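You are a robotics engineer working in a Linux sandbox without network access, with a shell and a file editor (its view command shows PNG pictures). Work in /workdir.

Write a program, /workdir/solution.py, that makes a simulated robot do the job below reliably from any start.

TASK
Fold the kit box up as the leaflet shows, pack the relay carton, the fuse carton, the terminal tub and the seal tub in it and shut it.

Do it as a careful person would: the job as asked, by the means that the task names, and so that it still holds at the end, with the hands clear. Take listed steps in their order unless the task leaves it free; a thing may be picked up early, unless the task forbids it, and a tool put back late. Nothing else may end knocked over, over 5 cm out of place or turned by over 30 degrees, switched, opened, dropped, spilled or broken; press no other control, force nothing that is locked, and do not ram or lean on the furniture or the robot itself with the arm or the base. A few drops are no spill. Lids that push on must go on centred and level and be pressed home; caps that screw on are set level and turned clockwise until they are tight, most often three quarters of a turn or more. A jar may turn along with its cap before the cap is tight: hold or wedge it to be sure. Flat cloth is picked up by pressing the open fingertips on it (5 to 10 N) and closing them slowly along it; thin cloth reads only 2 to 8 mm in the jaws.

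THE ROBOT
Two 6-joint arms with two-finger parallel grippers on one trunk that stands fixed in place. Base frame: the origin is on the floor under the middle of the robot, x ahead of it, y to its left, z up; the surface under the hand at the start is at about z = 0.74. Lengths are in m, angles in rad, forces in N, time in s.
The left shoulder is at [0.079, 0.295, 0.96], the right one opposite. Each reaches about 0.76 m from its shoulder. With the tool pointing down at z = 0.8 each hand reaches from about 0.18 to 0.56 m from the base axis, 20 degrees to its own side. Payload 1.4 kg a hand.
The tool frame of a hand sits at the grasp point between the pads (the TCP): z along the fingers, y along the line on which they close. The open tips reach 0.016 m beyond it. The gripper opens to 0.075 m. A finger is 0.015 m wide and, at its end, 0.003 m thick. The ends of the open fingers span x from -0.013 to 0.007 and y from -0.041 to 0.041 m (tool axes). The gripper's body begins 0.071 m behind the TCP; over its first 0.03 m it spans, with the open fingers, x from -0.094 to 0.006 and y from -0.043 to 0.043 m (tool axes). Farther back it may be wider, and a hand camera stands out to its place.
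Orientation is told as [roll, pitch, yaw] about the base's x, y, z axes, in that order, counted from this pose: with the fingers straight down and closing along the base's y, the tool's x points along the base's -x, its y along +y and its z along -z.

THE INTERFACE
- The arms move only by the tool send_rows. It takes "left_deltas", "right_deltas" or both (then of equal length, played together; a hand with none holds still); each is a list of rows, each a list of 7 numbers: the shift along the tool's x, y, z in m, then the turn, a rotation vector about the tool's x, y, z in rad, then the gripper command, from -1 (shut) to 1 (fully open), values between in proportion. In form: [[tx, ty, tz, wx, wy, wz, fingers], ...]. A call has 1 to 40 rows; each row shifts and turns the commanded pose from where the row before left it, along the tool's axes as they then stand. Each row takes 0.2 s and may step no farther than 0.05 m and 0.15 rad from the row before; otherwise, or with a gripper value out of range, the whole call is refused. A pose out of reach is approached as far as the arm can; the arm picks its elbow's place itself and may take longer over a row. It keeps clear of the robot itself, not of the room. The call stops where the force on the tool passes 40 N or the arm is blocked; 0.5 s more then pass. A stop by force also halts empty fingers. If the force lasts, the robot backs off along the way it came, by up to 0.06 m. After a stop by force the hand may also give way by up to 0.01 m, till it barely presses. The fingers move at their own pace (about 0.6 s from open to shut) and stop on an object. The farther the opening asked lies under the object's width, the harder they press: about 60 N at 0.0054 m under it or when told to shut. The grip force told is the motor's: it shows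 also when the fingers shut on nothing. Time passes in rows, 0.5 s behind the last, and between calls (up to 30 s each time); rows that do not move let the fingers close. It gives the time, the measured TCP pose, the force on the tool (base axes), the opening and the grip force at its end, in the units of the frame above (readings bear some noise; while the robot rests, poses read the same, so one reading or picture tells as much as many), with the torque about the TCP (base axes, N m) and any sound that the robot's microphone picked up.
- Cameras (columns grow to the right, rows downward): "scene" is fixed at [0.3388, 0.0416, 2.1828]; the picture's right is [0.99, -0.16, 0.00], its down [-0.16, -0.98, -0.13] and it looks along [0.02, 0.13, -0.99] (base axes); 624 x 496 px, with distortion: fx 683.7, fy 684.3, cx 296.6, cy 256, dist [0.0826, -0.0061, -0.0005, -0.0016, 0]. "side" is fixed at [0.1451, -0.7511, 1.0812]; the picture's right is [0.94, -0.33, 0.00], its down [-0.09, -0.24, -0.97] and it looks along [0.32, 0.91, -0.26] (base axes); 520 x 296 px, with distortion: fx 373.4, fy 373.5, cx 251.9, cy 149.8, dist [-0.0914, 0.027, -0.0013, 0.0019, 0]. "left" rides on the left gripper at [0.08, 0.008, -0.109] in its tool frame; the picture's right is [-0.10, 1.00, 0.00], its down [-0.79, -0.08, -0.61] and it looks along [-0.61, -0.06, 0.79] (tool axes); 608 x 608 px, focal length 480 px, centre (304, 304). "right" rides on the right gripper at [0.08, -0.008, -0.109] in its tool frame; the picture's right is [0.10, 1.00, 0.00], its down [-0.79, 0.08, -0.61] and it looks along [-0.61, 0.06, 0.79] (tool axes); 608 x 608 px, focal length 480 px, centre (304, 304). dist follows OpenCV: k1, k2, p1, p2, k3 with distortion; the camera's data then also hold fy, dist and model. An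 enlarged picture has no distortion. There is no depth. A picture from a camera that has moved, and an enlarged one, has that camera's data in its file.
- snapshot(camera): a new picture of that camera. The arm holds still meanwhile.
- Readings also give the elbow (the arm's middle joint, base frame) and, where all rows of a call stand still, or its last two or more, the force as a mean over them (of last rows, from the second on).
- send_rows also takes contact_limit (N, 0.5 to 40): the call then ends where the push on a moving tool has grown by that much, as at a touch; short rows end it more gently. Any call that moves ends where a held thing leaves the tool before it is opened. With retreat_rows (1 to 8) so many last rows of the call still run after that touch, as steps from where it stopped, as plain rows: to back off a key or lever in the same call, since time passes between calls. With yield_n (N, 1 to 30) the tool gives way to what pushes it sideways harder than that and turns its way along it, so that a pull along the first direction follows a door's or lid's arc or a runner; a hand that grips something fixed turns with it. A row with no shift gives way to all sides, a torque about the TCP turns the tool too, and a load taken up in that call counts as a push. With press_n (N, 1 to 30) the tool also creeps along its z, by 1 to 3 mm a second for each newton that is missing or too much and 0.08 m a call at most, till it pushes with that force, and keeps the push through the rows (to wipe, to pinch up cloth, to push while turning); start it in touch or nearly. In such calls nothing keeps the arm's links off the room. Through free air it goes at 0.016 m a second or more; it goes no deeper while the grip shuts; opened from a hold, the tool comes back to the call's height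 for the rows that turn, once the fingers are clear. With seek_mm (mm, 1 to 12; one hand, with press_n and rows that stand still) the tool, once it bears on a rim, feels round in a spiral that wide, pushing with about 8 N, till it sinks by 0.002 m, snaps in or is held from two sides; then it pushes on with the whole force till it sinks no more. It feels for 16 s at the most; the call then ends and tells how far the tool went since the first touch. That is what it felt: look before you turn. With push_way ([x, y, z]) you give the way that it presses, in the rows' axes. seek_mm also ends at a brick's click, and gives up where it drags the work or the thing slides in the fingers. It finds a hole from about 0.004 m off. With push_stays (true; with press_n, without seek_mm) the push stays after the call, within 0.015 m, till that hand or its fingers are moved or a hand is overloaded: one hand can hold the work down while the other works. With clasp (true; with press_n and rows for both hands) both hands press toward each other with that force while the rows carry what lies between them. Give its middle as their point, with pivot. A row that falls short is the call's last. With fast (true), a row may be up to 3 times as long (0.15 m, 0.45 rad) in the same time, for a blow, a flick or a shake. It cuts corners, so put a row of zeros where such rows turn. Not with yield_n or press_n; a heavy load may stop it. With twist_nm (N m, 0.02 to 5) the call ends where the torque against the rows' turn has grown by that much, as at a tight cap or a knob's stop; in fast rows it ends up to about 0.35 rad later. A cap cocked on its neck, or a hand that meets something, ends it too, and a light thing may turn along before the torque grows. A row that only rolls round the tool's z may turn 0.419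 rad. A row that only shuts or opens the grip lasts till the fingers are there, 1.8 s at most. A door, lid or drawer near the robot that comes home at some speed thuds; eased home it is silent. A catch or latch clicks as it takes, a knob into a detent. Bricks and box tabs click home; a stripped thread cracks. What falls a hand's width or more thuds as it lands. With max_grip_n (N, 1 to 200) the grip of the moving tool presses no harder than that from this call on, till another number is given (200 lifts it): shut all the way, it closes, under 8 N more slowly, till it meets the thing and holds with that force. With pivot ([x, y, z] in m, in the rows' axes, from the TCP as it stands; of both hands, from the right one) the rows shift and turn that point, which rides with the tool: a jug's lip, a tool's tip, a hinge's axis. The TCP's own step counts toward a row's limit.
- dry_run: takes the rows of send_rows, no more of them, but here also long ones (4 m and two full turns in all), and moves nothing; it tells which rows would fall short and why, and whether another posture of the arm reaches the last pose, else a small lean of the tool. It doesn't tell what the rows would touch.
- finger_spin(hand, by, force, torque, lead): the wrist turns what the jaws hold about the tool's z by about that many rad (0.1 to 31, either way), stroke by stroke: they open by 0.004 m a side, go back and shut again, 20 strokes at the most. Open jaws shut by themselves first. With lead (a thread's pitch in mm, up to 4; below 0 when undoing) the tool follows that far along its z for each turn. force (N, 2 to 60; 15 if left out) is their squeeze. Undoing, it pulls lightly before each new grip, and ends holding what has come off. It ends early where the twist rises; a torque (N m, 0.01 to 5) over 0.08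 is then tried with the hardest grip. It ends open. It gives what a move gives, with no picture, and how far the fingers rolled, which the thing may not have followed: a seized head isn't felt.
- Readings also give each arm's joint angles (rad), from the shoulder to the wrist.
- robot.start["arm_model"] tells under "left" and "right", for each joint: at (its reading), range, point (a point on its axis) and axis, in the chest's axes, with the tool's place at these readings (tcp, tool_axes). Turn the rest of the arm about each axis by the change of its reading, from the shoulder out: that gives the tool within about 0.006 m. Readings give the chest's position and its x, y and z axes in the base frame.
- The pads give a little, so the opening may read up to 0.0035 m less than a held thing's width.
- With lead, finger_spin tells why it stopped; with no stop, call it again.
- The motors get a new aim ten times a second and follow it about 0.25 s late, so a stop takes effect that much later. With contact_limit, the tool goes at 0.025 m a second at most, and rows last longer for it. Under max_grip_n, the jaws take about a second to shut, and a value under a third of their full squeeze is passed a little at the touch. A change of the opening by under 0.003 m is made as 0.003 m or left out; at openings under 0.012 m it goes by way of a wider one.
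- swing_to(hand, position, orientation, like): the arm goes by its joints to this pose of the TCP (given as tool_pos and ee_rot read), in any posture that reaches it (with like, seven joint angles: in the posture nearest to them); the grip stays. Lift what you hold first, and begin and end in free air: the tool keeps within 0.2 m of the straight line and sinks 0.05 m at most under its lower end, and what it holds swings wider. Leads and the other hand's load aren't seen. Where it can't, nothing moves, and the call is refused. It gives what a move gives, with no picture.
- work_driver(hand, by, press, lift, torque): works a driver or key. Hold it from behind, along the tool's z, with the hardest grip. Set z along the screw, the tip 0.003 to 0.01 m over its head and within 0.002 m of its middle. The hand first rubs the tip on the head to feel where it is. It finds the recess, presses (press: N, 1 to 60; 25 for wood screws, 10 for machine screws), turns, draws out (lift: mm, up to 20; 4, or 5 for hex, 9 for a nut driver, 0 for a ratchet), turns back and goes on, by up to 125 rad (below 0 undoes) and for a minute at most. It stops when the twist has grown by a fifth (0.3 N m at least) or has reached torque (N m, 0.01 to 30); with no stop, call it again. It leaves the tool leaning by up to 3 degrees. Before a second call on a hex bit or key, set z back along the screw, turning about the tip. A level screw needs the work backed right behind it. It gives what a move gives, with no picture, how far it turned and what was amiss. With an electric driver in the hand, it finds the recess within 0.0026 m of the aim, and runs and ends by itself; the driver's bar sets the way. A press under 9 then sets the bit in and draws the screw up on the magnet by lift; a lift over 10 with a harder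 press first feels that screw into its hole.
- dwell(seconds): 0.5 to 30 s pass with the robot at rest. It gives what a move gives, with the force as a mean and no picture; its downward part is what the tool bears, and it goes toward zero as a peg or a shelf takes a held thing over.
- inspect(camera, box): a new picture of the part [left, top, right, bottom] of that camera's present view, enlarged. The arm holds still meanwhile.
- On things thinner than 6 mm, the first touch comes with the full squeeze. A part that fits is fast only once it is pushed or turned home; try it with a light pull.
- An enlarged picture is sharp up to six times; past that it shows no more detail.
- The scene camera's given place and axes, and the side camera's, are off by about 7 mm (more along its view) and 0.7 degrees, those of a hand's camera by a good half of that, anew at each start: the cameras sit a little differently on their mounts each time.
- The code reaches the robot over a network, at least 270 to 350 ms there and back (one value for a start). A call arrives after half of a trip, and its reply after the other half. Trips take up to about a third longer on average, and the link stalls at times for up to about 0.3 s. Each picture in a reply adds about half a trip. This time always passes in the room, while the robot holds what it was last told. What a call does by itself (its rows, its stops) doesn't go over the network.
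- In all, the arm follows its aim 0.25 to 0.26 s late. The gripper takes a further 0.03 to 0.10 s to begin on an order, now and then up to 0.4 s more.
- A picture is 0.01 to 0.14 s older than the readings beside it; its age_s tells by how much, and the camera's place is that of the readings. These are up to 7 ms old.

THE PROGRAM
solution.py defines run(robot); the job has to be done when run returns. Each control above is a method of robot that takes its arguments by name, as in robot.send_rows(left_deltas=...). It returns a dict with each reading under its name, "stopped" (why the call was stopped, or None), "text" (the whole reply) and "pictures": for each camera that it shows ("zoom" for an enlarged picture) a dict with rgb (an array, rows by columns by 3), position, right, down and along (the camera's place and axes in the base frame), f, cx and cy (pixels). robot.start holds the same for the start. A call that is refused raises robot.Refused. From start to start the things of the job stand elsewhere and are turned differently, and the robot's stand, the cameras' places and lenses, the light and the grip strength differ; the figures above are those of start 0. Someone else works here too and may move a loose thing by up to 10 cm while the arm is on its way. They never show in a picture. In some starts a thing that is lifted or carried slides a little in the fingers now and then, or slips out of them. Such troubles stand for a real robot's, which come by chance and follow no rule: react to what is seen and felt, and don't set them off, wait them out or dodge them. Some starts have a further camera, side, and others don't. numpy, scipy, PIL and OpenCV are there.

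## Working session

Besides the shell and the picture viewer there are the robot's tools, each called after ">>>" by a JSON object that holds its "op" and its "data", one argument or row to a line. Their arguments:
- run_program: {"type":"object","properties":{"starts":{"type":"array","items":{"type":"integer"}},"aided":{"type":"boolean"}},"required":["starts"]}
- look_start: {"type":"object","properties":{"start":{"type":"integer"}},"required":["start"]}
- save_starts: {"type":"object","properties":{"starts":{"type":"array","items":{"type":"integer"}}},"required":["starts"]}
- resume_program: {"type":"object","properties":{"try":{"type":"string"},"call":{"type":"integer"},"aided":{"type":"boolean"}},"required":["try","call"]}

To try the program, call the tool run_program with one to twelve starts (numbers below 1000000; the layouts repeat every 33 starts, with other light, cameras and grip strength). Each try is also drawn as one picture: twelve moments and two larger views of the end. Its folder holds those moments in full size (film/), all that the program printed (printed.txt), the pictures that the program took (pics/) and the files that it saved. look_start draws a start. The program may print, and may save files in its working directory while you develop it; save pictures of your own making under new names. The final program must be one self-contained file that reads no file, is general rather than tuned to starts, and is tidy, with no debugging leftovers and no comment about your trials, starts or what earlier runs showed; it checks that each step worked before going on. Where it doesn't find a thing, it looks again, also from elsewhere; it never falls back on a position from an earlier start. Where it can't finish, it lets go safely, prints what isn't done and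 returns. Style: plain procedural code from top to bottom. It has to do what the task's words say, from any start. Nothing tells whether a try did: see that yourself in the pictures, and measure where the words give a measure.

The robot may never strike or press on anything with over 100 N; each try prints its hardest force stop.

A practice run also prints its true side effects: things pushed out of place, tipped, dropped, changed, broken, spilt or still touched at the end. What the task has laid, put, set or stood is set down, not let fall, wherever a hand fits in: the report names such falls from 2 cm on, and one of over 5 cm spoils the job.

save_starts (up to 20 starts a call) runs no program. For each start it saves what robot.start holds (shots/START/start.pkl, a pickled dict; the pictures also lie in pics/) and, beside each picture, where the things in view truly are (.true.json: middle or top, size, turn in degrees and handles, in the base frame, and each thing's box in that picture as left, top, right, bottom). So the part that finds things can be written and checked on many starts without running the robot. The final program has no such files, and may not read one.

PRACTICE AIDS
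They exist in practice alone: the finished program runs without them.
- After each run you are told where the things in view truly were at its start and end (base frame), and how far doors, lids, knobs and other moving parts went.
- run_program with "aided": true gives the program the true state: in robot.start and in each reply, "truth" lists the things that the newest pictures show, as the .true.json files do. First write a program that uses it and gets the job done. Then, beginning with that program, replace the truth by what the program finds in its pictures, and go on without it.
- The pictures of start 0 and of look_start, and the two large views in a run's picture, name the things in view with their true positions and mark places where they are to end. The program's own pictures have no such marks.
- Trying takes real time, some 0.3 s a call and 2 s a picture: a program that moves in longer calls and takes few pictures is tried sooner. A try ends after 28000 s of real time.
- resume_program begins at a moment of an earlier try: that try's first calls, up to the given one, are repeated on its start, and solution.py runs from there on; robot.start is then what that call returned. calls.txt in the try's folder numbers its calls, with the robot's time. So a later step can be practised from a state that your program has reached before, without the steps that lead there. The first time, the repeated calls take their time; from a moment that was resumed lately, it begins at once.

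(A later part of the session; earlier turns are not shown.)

```bash
cd /workdir && md5sum solution.py dev/sol_103.txt && wc -l solution.py && ls
```

```text
429a5004e33e7c1284cbbf8e6922dae3  solution.py
429a5004e33e7c1284cbbf8e6922dae3  dev/sol_103.txt
2254 solution.py
dev
pics
runs
shots
solution.py
start0
tools
view
```

>>> {"op": "run_program", "data": {
  "starts": [412,413,414,415,416,417,418,419,420,421,422,423]
}}

```text
start 412: the program ran to its end; ended at 1232 s after 526 calls; force stops 0; side effects: none; picture: runs/104_start412/film.png
truly, at the start (base frame, m): kit box middle [0.447, -0.102, 0.741], turned -82.0 degrees; relay carton middle [0.556, 0.115, 0.755], turned 125.0 degrees; kit box inside top [0.449, -0.102, 0.743], turned -82.0 degrees; fuse carton middle [0.442, 0.126, 0.75], turned -156.0 degrees; terminal tub middle [0.388, -0.416, 0.753], turned 151.0 degrees; seal tub middle [0.458, -0.302, 0.751], turned 13.0 degrees; kit box inner wall middle [0.31, -0.12, 0.741], turned to -0.0 degrees (shut 90.0, open 0.0); kit box wall top middle [0.335, -0.117, 0.741], turned to -0.0 degrees (shut 90.0, open 0.0); kit box right front ear middle [0.372, -0.221, 0.741], turned to -0.0 degrees (shut 90.0, open 0.0); kit box front wall middle [0.359, -0.113, 0.741], turned to -0.0 degrees (shut 90.0, open 0.0); kit box right side middle [0.461, -0.209, 0.741], turned to 0.0 degrees (shut 90.0, open 0.0); kit box left front ear middle [0.343, -0.007, 0.741], turned to -0.0 degrees (shut 90.0, open 0.0); kit box left side middle [0.433, 0.005, 0.741], turned to 0.0 degrees (shut 90.0, open 0.0); kit box right back ear middle [0.548, -0.197, 0.741], turned to 0.0 degrees (shut 90.0, open 0.0); kit box back wall middle [0.534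, -0.09, 0.741], turned to -0.0 degrees (shut 90.0, open 0.0); kit box left back ear middle [0.519, 0.017, 0.741], turned to 0.0 degrees (shut 90.0, open 0.0)
truly, at the end (base frame, m): kit box middle [0.383, 0.011, 0.741], turned -89.0 degrees; relay carton middle [0.404, 0.05, 0.758], turned 91.0 degrees; kit box inside top [0.384, 0.011, 0.743], turned -89.0 degrees; fuse carton middle [0.357, 0.047, 0.753], turned 91.0 degrees; terminal tub middle [0.403, -0.032, 0.756], turned -20.0 degrees; seal tub middle [0.36, -0.008, 0.754], turned -93.0 degrees; kit box left front ear middle [0.318, 0.07, 0.763], turned to 89.5 degrees (shut 90.0, open 0.0); kit box right front ear middle [0.32, -0.049, 0.763], turned to 89.5 degrees (shut 90.0, open 0.0); kit box left side middle [0.381, 0.098, 0.763], turned to 89.0 degrees (shut 90.0, open 0.0); kit box left lid wing middle [0.386, 0.092, 0.769], turned to 95.7 degrees (shut 90.0, open 0.0); kit box right side middle [0.384, -0.075, 0.763], turned to 89.0 degrees (shut 90.0, open 0.0); kit box right lid wing middle [0.388, -0.069, 0.769], turned to 97.0 degrees (shut 90.0, open 0.0); kit box wall top middle [0.319, 0.011, 0.785], turned to 79.5 degrees (shut 90.0, open 0.0); kit box front wall middle [0.316, 0.011, 0.763], turned to 89.4 degrees (shut 90.0, open 0.0); kit box lid flap middle [0.327, 0.011, 0.768], turned to 87.0 degrees (shut 90.0, open 0.0); kit box inner wall middle [0.323, 0.011, 0.765], turned to 99.4 degrees (shut 90.0, open 0.0)
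truly, parts that move: kit box inner wall turns from 90 (shut) to 0 (open) degrees: -0 at the start, -0 to 109.9 on the way, 99.4 at the end; kit box wall top turns from 90 (shut) to 0 (open) degrees: -0 at the start, -0 to 98.4 on the way, 79.5 at the end; kit box right front ear turns from 90 (shut) to 0 (open) degrees: -0 at the start, -21.7 to 142.5 on the way, 89.5 at the end; kit box front wall turns from 90 (shut) to 0 (open) degrees: -0 at the start, -0 to 91.6 on the way, 89.4 at the end; kit box right side turns from 90 (shut) to 0 (open) degrees: 0 at the start, 0 to 143.7 on the way, 89 at the end; kit box left front ear turns from 90 (shut) to 0 (open) degrees: -0 at the start, -14.7 to 141 on the way, 89.5 at the end; kit box left side turns from 90 (shut) to 0 (open) degrees: 0 at the start, 0 to 141.4 on the way, 89 at the end; kit box right back ear turns from 90 (shut) to 0 (open) degrees: 0 at the start, -21.6 to 153.9 on the way, 89.5 at the end
The box is folded, packed and shut.

start 413: the program ran to its end; ended at 1184 s after 503 calls; force stops 0; side effects: none; picture: runs/104_start413/film.png
truly, at the start (base frame, m): kit box middle [0.509, -0.171, 0.741], turned -92.0 degrees; relay carton middle [0.469, 0.067, 0.755], turned 62.0 degrees; kit box inside top [0.51, -0.171, 0.743], turned -92.0 degrees; fuse carton middle [0.34, 0.031, 0.75], turned 94.0 degrees; terminal tub middle [0.418, -0.348, 0.753], turned 27.0 degrees; seal tub middle [0.516, -0.498, 0.751], turned -157.0 degrees; kit box left front ear middle [0.422, -0.06, 0.741], turned to -0.0 degrees (shut 90.0, open 0.0); kit box inner wall middle [0.371, -0.167, 0.741], turned to 0.0 degrees (shut 90.0, open 0.0); kit box wall top middle [0.396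, -0.168, 0.741], turned to -0.0 degrees (shut 90.0, open 0.0); kit box front wall middle [0.421, -0.168, 0.741], turned to -0.0 degrees (shut 90.0, open 0.0); kit box left side middle [0.512, -0.063, 0.741], turned to 0.0 degrees (shut 90.0, open 0.0); kit box right front ear middle [0.415, -0.276, 0.741], turned to -0.0 degrees (shut 90.0, open 0.0); kit box left back ear middle [0.599, -0.066, 0.741], turned to 0.0 degrees (shut 90.0, open 0.0); kit box back wall middle [0.597, -0.174, 0.741], turned to -0.0 degrees (shut 90.0, open 0.0); kit box right side middle [0.506, -0.279, 0.741], turned to 0.0 degrees (shut 90.0, open 0.0)
truly, at the end (base frame, m): kit box middle [0.389, 0.01, 0.741], turned -91.0 degrees; relay carton middle [0.413, 0.051, 0.758], turned 91.0 degrees; kit box inside top [0.39, 0.01, 0.743], turned -91.0 degrees; fuse carton middle [0.368, 0.044, 0.753], turned 89.0 degrees; terminal tub middle [0.41, -0.036, 0.756], turned -58.0 degrees; seal tub middle [0.366, -0.011, 0.754], turned 46.0 degrees; kit box left front ear middle [0.326, 0.07, 0.763], turned to 89.5 degrees (shut 90.0, open 0.0); kit box left side middle [0.39, 0.097, 0.763], turned to 89.0 degrees (shut 90.0, open 0.0); kit box right front ear middle [0.325, -0.049, 0.763], turned to 89.5 degrees (shut 90.0, open 0.0); kit box left lid wing middle [0.394, 0.09, 0.769], turned to 97.4 degrees (shut 90.0, open 0.0); kit box right side middle [0.388, -0.077, 0.763], turned to 89.0 degrees (shut 90.0, open 0.0); kit box right lid wing middle [0.392, -0.071, 0.769], turned to 96.0 degrees (shut 90.0, open 0.0); kit box wall top middle [0.325, 0.01, 0.785], turned to 79.3 degrees (shut 90.0, open 0.0); kit box front wall middle [0.322, 0.01, 0.763], turned to 89.4 degrees (shut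 90.0, open 0.0); kit box lid flap middle [0.333, 0.01, 0.769], turned to 87.0 degrees (shut 90.0, open 0.0); kit box inner wall middle [0.329, 0.01, 0.765], turned to 99.6 degrees (shut 90.0, open 0.0)
truly, parts that move: kit box left front ear turns from 90 (shut) to 0 (open) degrees: -0 at the start, -23.6 to 143.4 on the way, 89.5 at the end; kit box inner wall turns from 90 (shut) to 0 (open) degrees: 0 at the start, 0 to 111 on the way, 99.6 at the end; kit box wall top turns from 90 (shut) to 0 (open) degrees: -0 at the start, -0 to 98.2 on the way, 79.3 at the end; kit box front wall turns from 90 (shut) to 0 (open) degrees: -0 at the start, -0 to 91.2 on the way, 89.4 at the end; kit box left side turns from 90 (shut) to 0 (open) degrees: 0 at the start, 0 to 144.4 on the way, 89 at the end; kit box right front ear turns from 90 (shut) to 0 (open) degrees: -0 at the start, -22.3 to 145.1 on the way, 89.5 at the end; kit box left back ear turns from 90 (shut) to 0 (open) degrees: 0 at the start, -23.6 to 154.8 on the way, 89.3 at the end; kit box back wall turns from 90 (shut) to 0 (open) degrees: -0 at the start, -0.5 to 90.6 on the way, 87 at the end
The box is folded, packed and shut.

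start 414: the program ran to its end; ended at 1500 s after 638 calls; force stops 0; side effects: none; picture: runs/104_start414/film.png
truly, at the start (base frame, m): kit box middle [0.511, -0.034, 0.741], turned 72.0 degrees; relay carton middle [0.543, 0.194, 0.755], turned 133.0 degrees; kit box inside top [0.51, -0.033, 0.743], turned 72.0 degrees; fuse carton middle [0.495, 0.266, 0.75], turned -152.0 degrees; terminal tub middle [0.584, -0.355, 0.753], turned -117.0 degrees; seal tub middle [0.489, -0.255, 0.751], turned -57.0 degrees; kit box left lid wing middle [0.316, -0.073, 0.741], turned to 0.0 degrees (shut 90.0, open 0.0); kit box left back ear middle [0.395, -0.109, 0.741], turned to 0.0 degrees (shut 90.0, open 0.0); kit box lid middle [0.348, 0.019, 0.741], turned to -0.0 degrees (shut 90.0, open 0.0); kit box left side middle [0.478, -0.137, 0.741], turned to 0.0 degrees (shut 90.0, open 0.0); kit box back wall middle [0.427, -0.007, 0.741], turned to -0.0 degrees (shut 90.0, open 0.0); kit box lid flap middle [0.274, 0.043, 0.741], turned to -0.0 degrees (shut 90.0, open 0.0); kit box left front ear middle [0.564, -0.164, 0.741], turned to -0.0 degrees (shut 90.0, open 0.0); kit box right lid wing middle [0.376, 0.113, 0.741], turned to 0.0 degrees (shut 90.0, open 0.0); kit box right back ear middle [0.461, 0.096, 0.741], turned to 0.0 degrees (shut 90.0, open 0.0); kit box front wall middle [0.595, -0.061, 0.741], turned to -0.0 degrees (shut 90.0, open 0.0)
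truly, at the end (base frame, m): kit box middle [0.392, 0.003, 0.741], turned -91.0 degrees; relay carton middle [0.414, 0.044, 0.758], turned 89.0 degrees; kit box inside top [0.394, 0.002, 0.743], turned -91.0 degrees; fuse carton middle [0.368, 0.041, 0.753], turned 89.0 degrees; terminal tub middle [0.412, -0.044, 0.756], turned 120.0 degrees; seal tub middle [0.369, -0.017, 0.754], turned -134.0 degrees; kit box left front ear middle [0.33, 0.064, 0.763], turned to 89.5 degrees (shut 90.0, open 0.0); kit box right front ear middle [0.327, -0.056, 0.763], turned to 89.5 degrees (shut 90.0, open 0.0); kit box left side middle [0.394, 0.089, 0.763], turned to 89.0 degrees (shut 90.0, open 0.0); kit box left lid wing middle [0.398, 0.083, 0.769], turned to 96.6 degrees (shut 90.0, open 0.0); kit box right side middle [0.39, -0.084, 0.763], turned to 89.0 degrees (shut 90.0, open 0.0); kit box right lid wing middle [0.395, -0.078, 0.769], turned to 97.1 degrees (shut 90.0, open 0.0); kit box wall top middle [0.329, 0.004, 0.785], turned to 78.9 degrees (shut 90.0, open 0.0); kit box front wall middle [0.325, 0.004, 0.763], turned to 89.4 degrees (shut 90.0, open 0.0); kit box lid flap middle [0.337, 0.004, 0.768], turned to 86.9 degrees (shut 90.0, open 0.0); kit box inner wall middle [0.332, 0.004, 0.765], turned to 100.0 degrees (shut 90.0, open 0.0)
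truly, parts that move: kit box left lid wing turns from 90 (shut) to 0 (open) degrees: 0 at the start, 0 to 164.1 on the way, 96.6 at the end; kit box left back ear turns from 90 (shut) to 0 (open) degrees: 0 at the start, -17.1 to 156.5 on the way, 89.4 at the end; kit box lid turns from 90 (shut) to 0 (open) degrees: -0 at the start, -0 to 92.5 on the way, 92.5 at the end; kit box left side turns from 90 (shut) to 0 (open) degrees: 0 at the start, -0.1 to 142.1 on the way, 89 at the end; kit box back wall turns from 90 (shut) to 0 (open) degrees: -0 at the start, -0.4 to 90.7 on the way, 87.1 at the end; kit box lid flap turns from 90 (shut) to 0 (open) degrees: -0 at the start, -1.4 to 116.5 on the way, 86.9 at the end; kit box left front ear turns from 90 (shut) to 0 (open) degrees: -0 at the start, -17.1 to 142.7 on the way, 89.5 at the end; kit box right lid wing turns from 90 (shut) to 0 (open) degrees: 0 at the start, 0 to 164.1 on the way, 97.1 at the end
The box is folded, packed and shut.

start 415: the program ran to its end; ended at 1151 s after 505 calls; force stops 0; side effects: none; picture: runs/104_start415/film.png
truly, at the start (base frame, m): kit box middle [0.405, -0.037, 0.741], turned -110.0 degrees; relay carton middle [0.34, 0.198, 0.755], turned 150.0 degrees; kit box inside top [0.407, -0.038, 0.743], turned -110.0 degrees; fuse carton middle [0.485, 0.197, 0.75], turned 159.0 degrees; terminal tub middle [0.308, -0.235, 0.753], turned -166.0 degrees; seal tub middle [0.402, -0.244, 0.751], turned 77.0 degrees; kit box right side middle [0.368, -0.139, 0.741], turned to 0.0 degrees (shut 90.0, open 0.0); kit box left front ear middle [0.358, 0.095, 0.741], turned to -0.0 degrees (shut 90.0, open 0.0); kit box inner wall middle [0.276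, 0.01, 0.741], turned to -0.0 degrees (shut 90.0, open 0.0); kit box wall top middle [0.299, 0.002, 0.741], turned to -0.0 degrees (shut 90.0, open 0.0); kit box right back ear middle [0.45, -0.169, 0.741], turned to 0.0 degrees (shut 90.0, open 0.0); kit box front wall middle [0.323, -0.007, 0.741], turned to -0.0 degrees (shut 90.0, open 0.0); kit box right front ear middle [0.283, -0.107, 0.741], turned to -0.0 degrees (shut 90.0, open 0.0); kit box left side middle [0.443, 0.064, 0.741], turned to 0.0 degrees (shut 90.0, open 0.0); kit box back wall middle [0.488, -0.068, 0.741], turned to -0.0 degrees (shut 90.0, open 0.0); kit box right lid wing middle [0.534, -0.19, 0.741], turned to 0.0 degrees (shut 90.0, open 0.0)
truly, at the end (base frame, m): kit box middle [0.379, 0.004, 0.741], turned -89.0 degrees; relay carton middle [0.4, 0.04, 0.758], turned 91.0 degrees; kit box inside top [0.381, 0.004, 0.743], turned -89.0 degrees; fuse carton middle [0.354, 0.043, 0.753], turned 91.0 degrees; terminal tub middle [0.397, -0.038, 0.756], turned 105.0 degrees; seal tub middle [0.355, -0.018, 0.754], turned -48.0 degrees; kit box left front ear middle [0.314, 0.063, 0.763], turned to 89.5 degrees (shut 90.0, open 0.0); kit box left side middle [0.377, 0.091, 0.763], turned to 89.0 degrees (shut 90.0, open 0.0); kit box left lid wing middle [0.382, 0.084, 0.769], turned to 97.1 degrees (shut 90.0, open 0.0); kit box right front ear middle [0.317, -0.057, 0.763], turned to 89.5 degrees (shut 90.0, open 0.0); kit box right side middle [0.381, -0.083, 0.763], turned to 89.0 degrees (shut 90.0, open 0.0); kit box right lid wing middle [0.385, -0.076, 0.769], turned to 95.7 degrees (shut 90.0, open 0.0); kit box wall top middle [0.315, 0.003, 0.785], turned to 79.1 degrees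 (shut 90.0, open 0.0); kit box front wall middle [0.312, 0.003, 0.763], turned to 89.4 degrees (shut 90.0, open 0.0); kit box lid flap middle [0.324, 0.003, 0.769], turned to 87.0 degrees (shut 90.0, open 0.0); kit box inner wall middle [0.319, 0.003, 0.765], turned to 99.8 degrees (shut 90.0, open 0.0)
truly, parts that move: kit box right side turns from 90 (shut) to 0 (open) degrees: 0 at the start, -0.1 to 141.9 on the way, 89 at the end; kit box left front ear turns from 90 (shut) to 0 (open) degrees: -0 at the start, -22.8 to 144.1 on the way, 89.5 at the end; kit box inner wall turns from 90 (shut) to 0 (open) degrees: -0 at the start, -0 to 109.4 on the way, 99.8 at the end; kit box wall top turns from 90 (shut) to 0 (open) degrees: -0 at the start, -0 to 98.4 on the way, 79.1 at the end; kit box right back ear turns from 90 (shut) to 0 (open) degrees: 0 at the start, -16.6 to 157.8 on the way, 89.4 at the end; kit box front wall turns from 90 (shut) to 0 (open) degrees: -0 at the start, -0 to 91.9 on the way, 89.4 at the end; kit box right front ear turns from 90 (shut) to 0 (open) degrees: -0 at the start, -16.6 to 145.9 on the way, 89.5 at the end; kit box left side turns from 90 (shut) to 0 (open) degrees: 0 at the start, 0 to 144.1 on the way, 89 at the end
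The box is folded, packed and shut.

start 416: the program ran to its end; ended at 1273 s after 534 calls; force stops 0; side effects: none; picture: runs/104_start416/film.png
truly, at the start (base frame, m): kit box middle [0.426, 0.176, 0.741], turned -131.0 degrees; relay carton middle [0.456, 0.409, 0.755], turned 14.0 degrees; kit box inside top [0.427, 0.175, 0.743], turned -131.0 degrees; fuse carton middle [0.321, 0.402, 0.75], turned -65.0 degrees; terminal tub middle [0.479, -0.131, 0.753], turned 123.0 degrees; seal tub middle [0.584, -0.093, 0.751], turned -56.0 degrees; kit box right side middle [0.355, 0.094, 0.741], turned to 0.0 degrees (shut 90.0, open 0.0); kit box right back ear middle [0.421, 0.037, 0.741], turned to 0.0 degrees (shut 90.0, open 0.0); kit box inner wall middle [0.321, 0.266, 0.741], turned to 0.0 degrees (shut 90.0, open 0.0); kit box wall top middle [0.34, 0.25, 0.741], turned to -0.0 degrees (shut 90.0, open 0.0); kit box right front ear middle [0.287, 0.153, 0.741], turned to -0.0 degrees (shut 90.0, open 0.0); kit box front wall middle [0.359, 0.234, 0.741], turned to -0.0 degrees (shut 90.0, open 0.0); kit box left front ear middle [0.428, 0.317, 0.741], turned to -0.0 degrees (shut 90.0, open 0.0); kit box right lid wing middle [0.493, -0.012, 0.741], turned to 0.0 degrees (shut 90.0, open 0.0); kit box back wall middle [0.492, 0.118, 0.741], turned to -0.0 degrees (shut 90.0, open 0.0); kit box left side middle [0.496, 0.258, 0.741], turned to 0.0 degrees (shut 90.0, open 0.0)
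truly, at the end (base frame, m): kit box middle [0.377, 0.001, 0.741], turned -90.0 degrees; relay carton middle [0.399, 0.038, 0.758], turned -90.0 degrees; kit box inside top [0.378, 0.001, 0.743], turned -90.0 degrees; fuse carton middle [0.352, 0.037, 0.753], turned -90.0 degrees; terminal tub middle [0.396, -0.046, 0.756], turned 5.0 degrees; seal tub middle [0.352, -0.021, 0.754], turned 107.0 degrees; kit box left front ear middle [0.313, 0.061, 0.763], turned to 89.5 degrees (shut 90.0, open 0.0); kit box right front ear middle [0.314, -0.059, 0.763], turned to 89.5 degrees (shut 90.0, open 0.0); kit box left side middle [0.376, 0.088, 0.763], turned to 89.1 degrees (shut 90.0, open 0.0); kit box left lid wing middle [0.38, 0.081, 0.769], turned to 97.6 degrees (shut 90.0, open 0.0); kit box right side middle [0.377, -0.086, 0.763], turned to 89.1 degrees (shut 90.0, open 0.0); kit box right lid wing middle [0.382, -0.079, 0.769], turned to 97.2 degrees (shut 90.0, open 0.0); kit box wall top middle [0.313, 0.001, 0.785], turned to 79.8 degrees (shut 90.0, open 0.0); kit box front wall middle [0.31, 0.001, 0.763], turned to 89.4 degrees (shut 90.0, open 0.0); kit box inner wall middle [0.317, 0.001, 0.765], turned to 99.1 degrees (shut 90.0, open 0.0); kit box lid flap middle [0.321, 0.001, 0.767], turned to 86.6 degrees (shut 90.0, open 0.0)
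truly, parts that move: kit box right side turns from 90 (shut) to 0 (open) degrees: 0 at the start, -0.1 to 142.5 on the way, 89.1 at the end; kit box right back ear turns from 90 (shut) to 0 (open) degrees: 0 at the start, -18.2 to 154.8 on the way, 89.6 at the end; kit box inner wall turns from 90 (shut) to 0 (open) degrees: 0 at the start, 0 to 109.6 on the way, 99.1 at the end; kit box wall top turns from 90 (shut) to 0 (open) degrees: -0 at the start, -0 to 98.4 on the way, 79.8 at the end; kit box right front ear turns from 90 (shut) to 0 (open) degrees: -0 at the start, -18.2 to 145.8 on the way, 89.5 at the end; kit box front wall turns from 90 (shut) to 0 (open) degrees: -0 at the start, -0 to 92 on the way, 89.4 at the end; kit box left front ear turns from 90 (shut) to 0 (open) degrees: -0 at the start, -16.7 to 147.2 on the way, 89.5 at the end; kit box right lid wing turns from 90 (shut) to 0 (open) degrees: 0 at the start, 0 to 165 on the way, 97.2 at the end
The box is folded, packed and shut.

start 417: the program ran to its end; ended at 560 s after 250 calls; force stops 0; side effects: none; picture: runs/104_start417/film.png
truly, at the start (base frame, m): kit box middle [0.379, -0.038, 0.741], turned -118.0 degrees; relay carton middle [0.502, 0.129, 0.755], turned 65.0 degrees; kit box inside top [0.381, -0.039, 0.743], turned -118.0 degrees; fuse carton middle [0.385, 0.182, 0.75], turned 23.0 degrees; terminal tub middle [0.269, -0.25, 0.753], turned -143.0 degrees; seal tub middle [0.399, -0.343, 0.751], turned -73.0 degrees; kit box right side middle [0.329, -0.134, 0.741], turned to 0.0 degrees (shut 90.0, open 0.0); kit box right back ear middle [0.407, -0.174, 0.741], turned to 0.0 degrees (shut 90.0, open 0.0); kit box inner wall middle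 [0.257, 0.026, 0.741], turned to 0.0 degrees (shut 90.0, open 0.0); kit box wall top middle [0.279, 0.015, 0.741], turned to -0.0 degrees (shut 90.0, open 0.0); kit box front wall middle [0.301, 0.003, 0.741], turned to -0.0 degrees (shut 90.0, open 0.0); kit box left front ear middle [0.349, 0.1, 0.741], turned to -0.0 degrees (shut 90.0, open 0.0); kit box right front ear middle [0.249, -0.092, 0.741], turned to -0.0 degrees (shut 90.0, open 0.0); kit box right lid wing middle [0.488, -0.205, 0.741], turned to 0.0 degrees (shut 90.0, open 0.0); kit box left side middle [0.43, 0.058, 0.741], turned to 0.0 degrees (shut 90.0, open 0.0); kit box back wall middle [0.458, -0.079, 0.741], turned to -0.0 degrees (shut 90.0, open 0.0)
truly, at the end (base frame, m): kit box middle [0.381, -0.144, 0.742], turned -103.0 degrees; relay carton middle [0.412, 0.332, 0.755], turned -175.0 degrees; kit box inside top [0.383, -0.144, 0.743], turned -103.0 degrees; fuse carton middle [0.406, 0.244, 0.75], turned -10.0 degrees; terminal tub middle [0.391, -0.417, 0.753], turned -96.0 degrees; seal tub middle [0.358, -0.49, 0.751], turned -19.0 degrees; kit box right front ear middle [0.272, -0.213, 0.763], turned to -8.9 degrees (shut 90.0, open 0.0); kit box right side middle [0.361, -0.23, 0.763], turned to 85.5 degrees (shut 90.0, open 0.0); kit box inner wall middle [0.247, -0.112, 0.742], turned to -0.0 degrees (shut 90.0, open 0.0); kit box wall top middle [0.271, -0.118, 0.742], turned to -0.0 degrees (shut 90.0, open 0.0); kit box front wall middle [0.295, -0.124, 0.742], turned to 0.0 degrees (shut 90.0, open 0.0); kit box right back ear middle [0.445, -0.253, 0.763], turned to -8.9 degrees (shut 90.0, open 0.0); kit box left front ear middle [0.337, -0.045, 0.776], turned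 to 86.0 degrees (shut 90.0, open 0.0); kit box back wall middle [0.467, -0.164, 0.742], turned to 0.0 degrees (shut 90.0, open 0.0); kit box right lid wing middle [0.528, -0.279, 0.742], turned to 0.0 degrees (shut 90.0, open 0.0); kit box left side middle [0.405, -0.043, 0.755], turned to 39.9 degrees (shut 90.0, open 0.0)
truly, parts that move: kit box right side turns from 90 (shut) to 0 (open) degrees: 0 at the start, -0.1 to 143.5 on the way, 85.5 at the end; kit box right back ear turns from 90 (shut) to 0 (open) degrees: 0 at the start, -21.2 to 0 on the way, -8.9 at the end; kit box inner wall turns from 90 (shut) to 0 (open) degrees: 0 at the start, 0 to 0 on the way, -0 at the end; kit box wall top turns from 90 (shut) to 0 (open) degrees: -0 at the start, -0 to -0 on the way, -0 at the end; kit box front wall turns from 90 (shut) to 0 (open) degrees: -0 at the start, -0 to -0 on the way, 0 at the end; kit box left front ear turns from 90 (shut) to 0 (open) degrees: -0 at the start, -0 to 143.6 on the way, 86 at the end; kit box right front ear turns from 90 (shut) to 0 (open) degrees: -0 at the start, -21.2 to -0 on the way, -8.9 at the end; kit box right lid wing turns from 90 (shut) to 0 (open) degrees: 0 at the start, 0 to 0 on the way, 0 at the end
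Stopped: the box could not be made out. Not done: folding the sides and the ears, locking the front wall, raising the lid, folding the wings and the flap, packing the box, shutting the box.

start 418: the program ran to its end; ended at 1278 s after 561 calls; force stops 0; side effects: none; picture: runs/104_start418/film.png
truly, at the start (base frame, m): kit box middle [0.318, -0.168, 0.741], turned -92.0 degrees; relay carton middle [0.382, 0.103, 0.755], turned -36.0 degrees; kit box inside top [0.32, -0.168, 0.743], turned -92.0 degrees; fuse carton middle [0.232, 0.05, 0.75], turned -104.0 degrees; terminal tub middle [0.25, -0.416, 0.753], turned 47.0 degrees; seal tub middle [0.489, -0.402, 0.751], turned -142.0 degrees; kit box left front ear middle [0.231, -0.058, 0.741], turned to -0.0 degrees (shut 90.0, open 0.0); kit box left side middle [0.321, -0.06, 0.741], turned to 0.0 degrees (shut 90.0, open 0.0); kit box front wall middle [0.23, -0.166, 0.741], turned to -0.0 degrees (shut 90.0, open 0.0); kit box right front ear middle [0.225, -0.273, 0.741], turned to -0.0 degrees (shut 90.0, open 0.0); kit box wall top middle [0.205, -0.165, 0.741], turned to -0.0 degrees (shut 90.0, open 0.0); kit box left back ear middle [0.409, -0.062, 0.741], turned to 0.0 degrees (shut 90.0, open 0.0); kit box right side middle [0.315, -0.276, 0.741], turned to 0.0 degrees (shut 90.0, open 0.0); kit box inner wall middle [0.181, -0.164, 0.741], turned to 0.0 degrees (shut 90.0, open 0.0); kit box back wall middle [0.407, -0.17, 0.741], turned to -0.0 degrees (shut 90.0, open 0.0); kit box right back ear middle [0.403, -0.278, 0.741], turned to 0.0 degrees (shut 90.0, open 0.0)
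truly, at the end (base frame, m): kit box middle [0.385, -0.006, 0.741], turned -93.0 degrees; relay carton middle [0.41, 0.033, 0.758], turned -92.0 degrees; kit box inside top [0.387, -0.006, 0.743], turned -93.0 degrees; fuse carton middle [0.364, 0.032, 0.753], turned -93.0 degrees; terminal tub middle [0.404, -0.052, 0.756], turned 72.0 degrees; seal tub middle [0.36, -0.028, 0.754], turned 114.0 degrees; kit box right front ear middle [0.319, -0.062, 0.763], turned to 89.5 degrees (shut 90.0, open 0.0); kit box left front ear middle [0.325, 0.057, 0.763], turned to 89.5 degrees (shut 90.0, open 0.0); kit box right side middle [0.381, -0.093, 0.763], turned to 89.0 degrees (shut 90.0, open 0.0); kit box right lid wing middle [0.385, -0.088, 0.769], turned to 89.9 degrees (shut 90.0, open 0.0); kit box left side middle [0.39, 0.081, 0.763], turned to 89.0 degrees (shut 90.0, open 0.0); kit box left lid wing middle [0.394, 0.074, 0.769], turned to 96.9 degrees (shut 90.0, open 0.0); kit box wall top middle [0.322, -0.002, 0.785], turned to 79.7 degrees (shut 90.0, open 0.0); kit box front wall middle [0.319, -0.002, 0.763], turned to 89.4 degrees (shut 90.0, open 0.0); kit box lid flap middle [0.33, -0.003, 0.769], turned to 87.0 degrees (shut 90.0, open 0.0); kit box inner wall middle [0.326, -0.003, 0.765], turned to 99.2 degrees (shut 90.0, open 0.0)
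truly, parts that move: kit box left front ear turns from 90 (shut) to 0 (open) degrees: -0 at the start, -13.6 to 144.6 on the way, 89.5 at the end; kit box left side turns from 90 (shut) to 0 (open) degrees: 0 at the start, -0.1 to 140.9 on the way, 89 at the end; kit box front wall turns from 90 (shut) to 0 (open) degrees: -0 at the start, -0 to 91.7 on the way, 89.4 at the end; kit box right front ear turns from 90 (shut) to 0 (open) degrees: -0 at the start, -22.4 to 142.6 on the way, 89.5 at the end; kit box wall top turns from 90 (shut) to 0 (open) degrees: -0 at the start, -0 to 97.8 on the way, 79.7 at the end; kit box left back ear turns from 90 (shut) to 0 (open) degrees: 0 at the start, -13.6 to 155.3 on the way, 89.3 at the end; kit box right side turns from 90 (shut) to 0 (open) degrees: 0 at the start, 0 to 144 on the way, 89 at the end; kit box inner wall turns from 90 (shut) to 0 (open) degrees: 0 at the start, 0 to 111 on the way, 99.2 at the end
The box is folded, packed and shut.

start 419: the program ran to its end; ended at 1226 s after 516 calls; force stops 0; side effects: none; picture: runs/104_start419/film.png
truly, at the start (base frame, m): kit box middle [0.423, 0.029, 0.741], turned -113.0 degrees; relay carton middle [0.249, 0.201, 0.755], turned -45.0 degrees; kit box inside top [0.424, 0.029, 0.743], turned -113.0 degrees; fuse carton middle [0.412, 0.371, 0.75], turned 13.0 degrees; terminal tub middle [0.438, -0.219, 0.753], turned 116.0 degrees; seal tub middle [0.313, -0.192, 0.751], turned 69.0 degrees; kit box right front ear middle [0.298, -0.035, 0.741], turned to -0.0 degrees (shut 90.0, open 0.0); kit box right side middle [0.381, -0.07, 0.741], turned to 0.0 degrees (shut 90.0, open 0.0); kit box right back ear middle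 [0.462, -0.104, 0.741], turned to 0.0 degrees (shut 90.0, open 0.0); kit box front wall middle [0.341, 0.064, 0.741], turned to -0.0 degrees (shut 90.0, open 0.0); kit box wall top middle [0.319, 0.073, 0.741], turned to -0.0 degrees (shut 90.0, open 0.0); kit box inner wall middle [0.296, 0.083, 0.741], turned to 0.0 degrees (shut 90.0, open 0.0); kit box left front ear middle [0.381, 0.164, 0.741], turned to -0.0 degrees (shut 90.0, open 0.0); kit box back wall middle [0.504, -0.005, 0.741], turned to -0.0 degrees (shut 90.0, open 0.0); kit box right lid wing middle [0.545, -0.128, 0.741], turned to 0.0 degrees (shut 90.0, open 0.0); kit box left side middle [0.465, 0.129, 0.741], turned to 0.0 degrees (shut 90.0, open 0.0)
truly, at the end (base frame, m): kit box middle [0.375, 0.01, 0.741], turned -91.0 degrees; relay carton middle [0.398, 0.047, 0.758], turned -88.0 degrees; kit box inside top [0.377, 0.01, 0.743], turned -91.0 degrees; fuse carton middle [0.352, 0.047, 0.753], turned -91.0 degrees; terminal tub middle [0.395, -0.037, 0.756], turned 17.0 degrees; seal tub middle [0.353, -0.011, 0.754], turned -43.0 degrees; kit box left front ear middle [0.312, 0.071, 0.763], turned to 89.5 degrees (shut 90.0, open 0.0); kit box left side middle [0.376, 0.097, 0.763], turned to 89.0 degrees (shut 90.0, open 0.0); kit box right front ear middle [0.311, -0.049, 0.763], turned to 89.5 degrees (shut 90.0, open 0.0); kit box left lid wing middle [0.38, 0.09, 0.769], turned to 97.7 degrees (shut 90.0, open 0.0); kit box right side middle [0.374, -0.077, 0.763], turned to 89.0 degrees (shut 90.0, open 0.0); kit box right lid wing middle [0.378, -0.071, 0.769], turned to 94.8 degrees (shut 90.0, open 0.0); kit box wall top middle [0.311, 0.011, 0.785], turned to 79.7 degrees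 (shut 90.0, open 0.0); kit box front wall middle [0.308, 0.011, 0.763], turned to 89.4 degrees (shut 90.0, open 0.0); kit box lid flap middle [0.32, 0.011, 0.768], turned to 86.9 degrees (shut 90.0, open 0.0); kit box inner wall middle [0.315, 0.011, 0.765], turned to 99.2 degrees (shut 90.0, open 0.0)
truly, parts that move: kit box right front ear turns from 90 (shut) to 0 (open) degrees: -0 at the start, -19 to 148 on the way, 89.5 at the end; kit box right side turns from 90 (shut) to 0 (open) degrees: 0 at the start, 0 to 142.7 on the way, 89 at the end; kit box right back ear turns from 90 (shut) to 0 (open) degrees: 0 at the start, -19 to 155.7 on the way, 90.1 at the end; kit box front wall turns from 90 (shut) to 0 (open) degrees: -0 at the start, -0 to 92 on the way, 89.4 at the end; kit box wall top turns from 90 (shut) to 0 (open) degrees: -0 at the start, -0 to 98 on the way, 79.7 at the end; kit box inner wall turns from 90 (shut) to 0 (open) degrees: 0 at the start, 0 to 109.5 on the way, 99.2 at the end; kit box left front ear turns from 90 (shut) to 0 (open) degrees: -0 at the start, -27.5 to 143.5 on the way, 89.5 at the end; kit box back wall turns from 90 (shut) to 0 (open) degrees: -0 at the start, -0.4 to 90.7 on the way, 87.1 at the end
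The box is folded, packed and shut.

start 420: the program ran to its end; ended at 1176 s after 500 calls; force stops 0; side effects: none; picture: runs/104_start420/film.png
truly, at the start (base frame, m): kit box middle [0.393, 0.037, 0.741], turned -81.0 degrees; relay carton middle [0.569, 0.239, 0.755], turned -139.0 degrees; kit box inside top [0.395, 0.038, 0.743], turned -81.0 degrees; fuse carton middle [0.562, 0.323, 0.75], turned -135.0 degrees; terminal tub middle [0.363, -0.221, 0.753], turned -41.0 degrees; seal tub middle [0.435, -0.215, 0.751], turned 36.0 degrees
truly, at the end (base frame, m): kit box middle [0.388, 0.014, 0.741], turned -91.0 degrees; relay carton middle [0.41, 0.048, 0.758], turned 90.0 degrees; kit box inside top [0.39, 0.014, 0.743], turned -91.0 degrees; fuse carton middle [0.365, 0.055, 0.753], turned 89.0 degrees; terminal tub middle [0.408, -0.03, 0.756], turned 140.0 degrees; seal tub middle [0.365, -0.009, 0.754], turned -127.0 degrees; kit box left front ear middle [0.325, 0.075, 0.763], turned to 89.5 degrees (shut 90.0, open 0.0); kit box left side middle [0.389, 0.101, 0.763], turned to 89.0 degrees (shut 90.0, open 0.0); kit box right front ear middle [0.324, -0.045, 0.763], turned to 89.5 degrees (shut 90.0, open 0.0); kit box left lid wing middle [0.393, 0.094, 0.769], turned to 96.1 degrees (shut 90.0, open 0.0); kit box right side middle [0.387, -0.073, 0.763], turned to 89.0 degrees (shut 90.0, open 0.0); kit box right lid wing middle [0.391, -0.066, 0.769], turned to 97.9 degrees (shut 90.0, open 0.0); kit box wall top middle [0.325, 0.015, 0.785], turned to 79.2 degrees (shut 90.0, open 0.0); kit box front wall middle [0.321, 0.015, 0.763], turned to 89.4 degrees (shut 90.0, open 0.0); kit box lid flap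 middle [0.333, 0.015, 0.769], turned to 87.2 degrees (shut 90.0, open 0.0); kit box inner wall middle [0.328, 0.015, 0.765], turned to 99.7 degrees (shut 90.0, open 0.0)
truly, parts that move: kit box left front ear turns from 90 (shut) to 0 (open) degrees: -0 at the start, -13.9 to 149.6 on the way, 89.5 at the end; kit box left side turns from 90 (shut) to 0 (open) degrees: 0 at the start, 0 to 141 on the way, 89 at the end; kit box inner wall turns from 90 (shut) to 0 (open) degrees: -0 at the start, -0 to 110.1 on the way, 99.7 at the end; kit box wall top turns from 90 (shut) to 0 (open) degrees: -0 at the start, -0 to 97.9 on the way, 79.2 at the end; kit box left back ear turns from 90 (shut) to 0 (open) degrees: 0 at the start, -13.9 to 154.5 on the way, 89.5 at the end; kit box front wall turns from 90 (shut) to 0 (open) degrees: -0 at the start, -0 to 92.2 on the way, 89.4 at the end; kit box left lid wing turns from 90 (shut) to 0 (open) degrees: 0 at the start, 0 to 164.1 on the way, 96.1 at the end; kit box back wall turns from 90 (shut) to 0 (open) degrees: -0 at the start, -0.4 to 90.6 on the way, 87 at the end
The box is folded, packed and shut.

start 421: the program ran to its end; ended at 1160 s after 486 calls; force stops 0; side effects: none; picture: runs/104_start421/film.png
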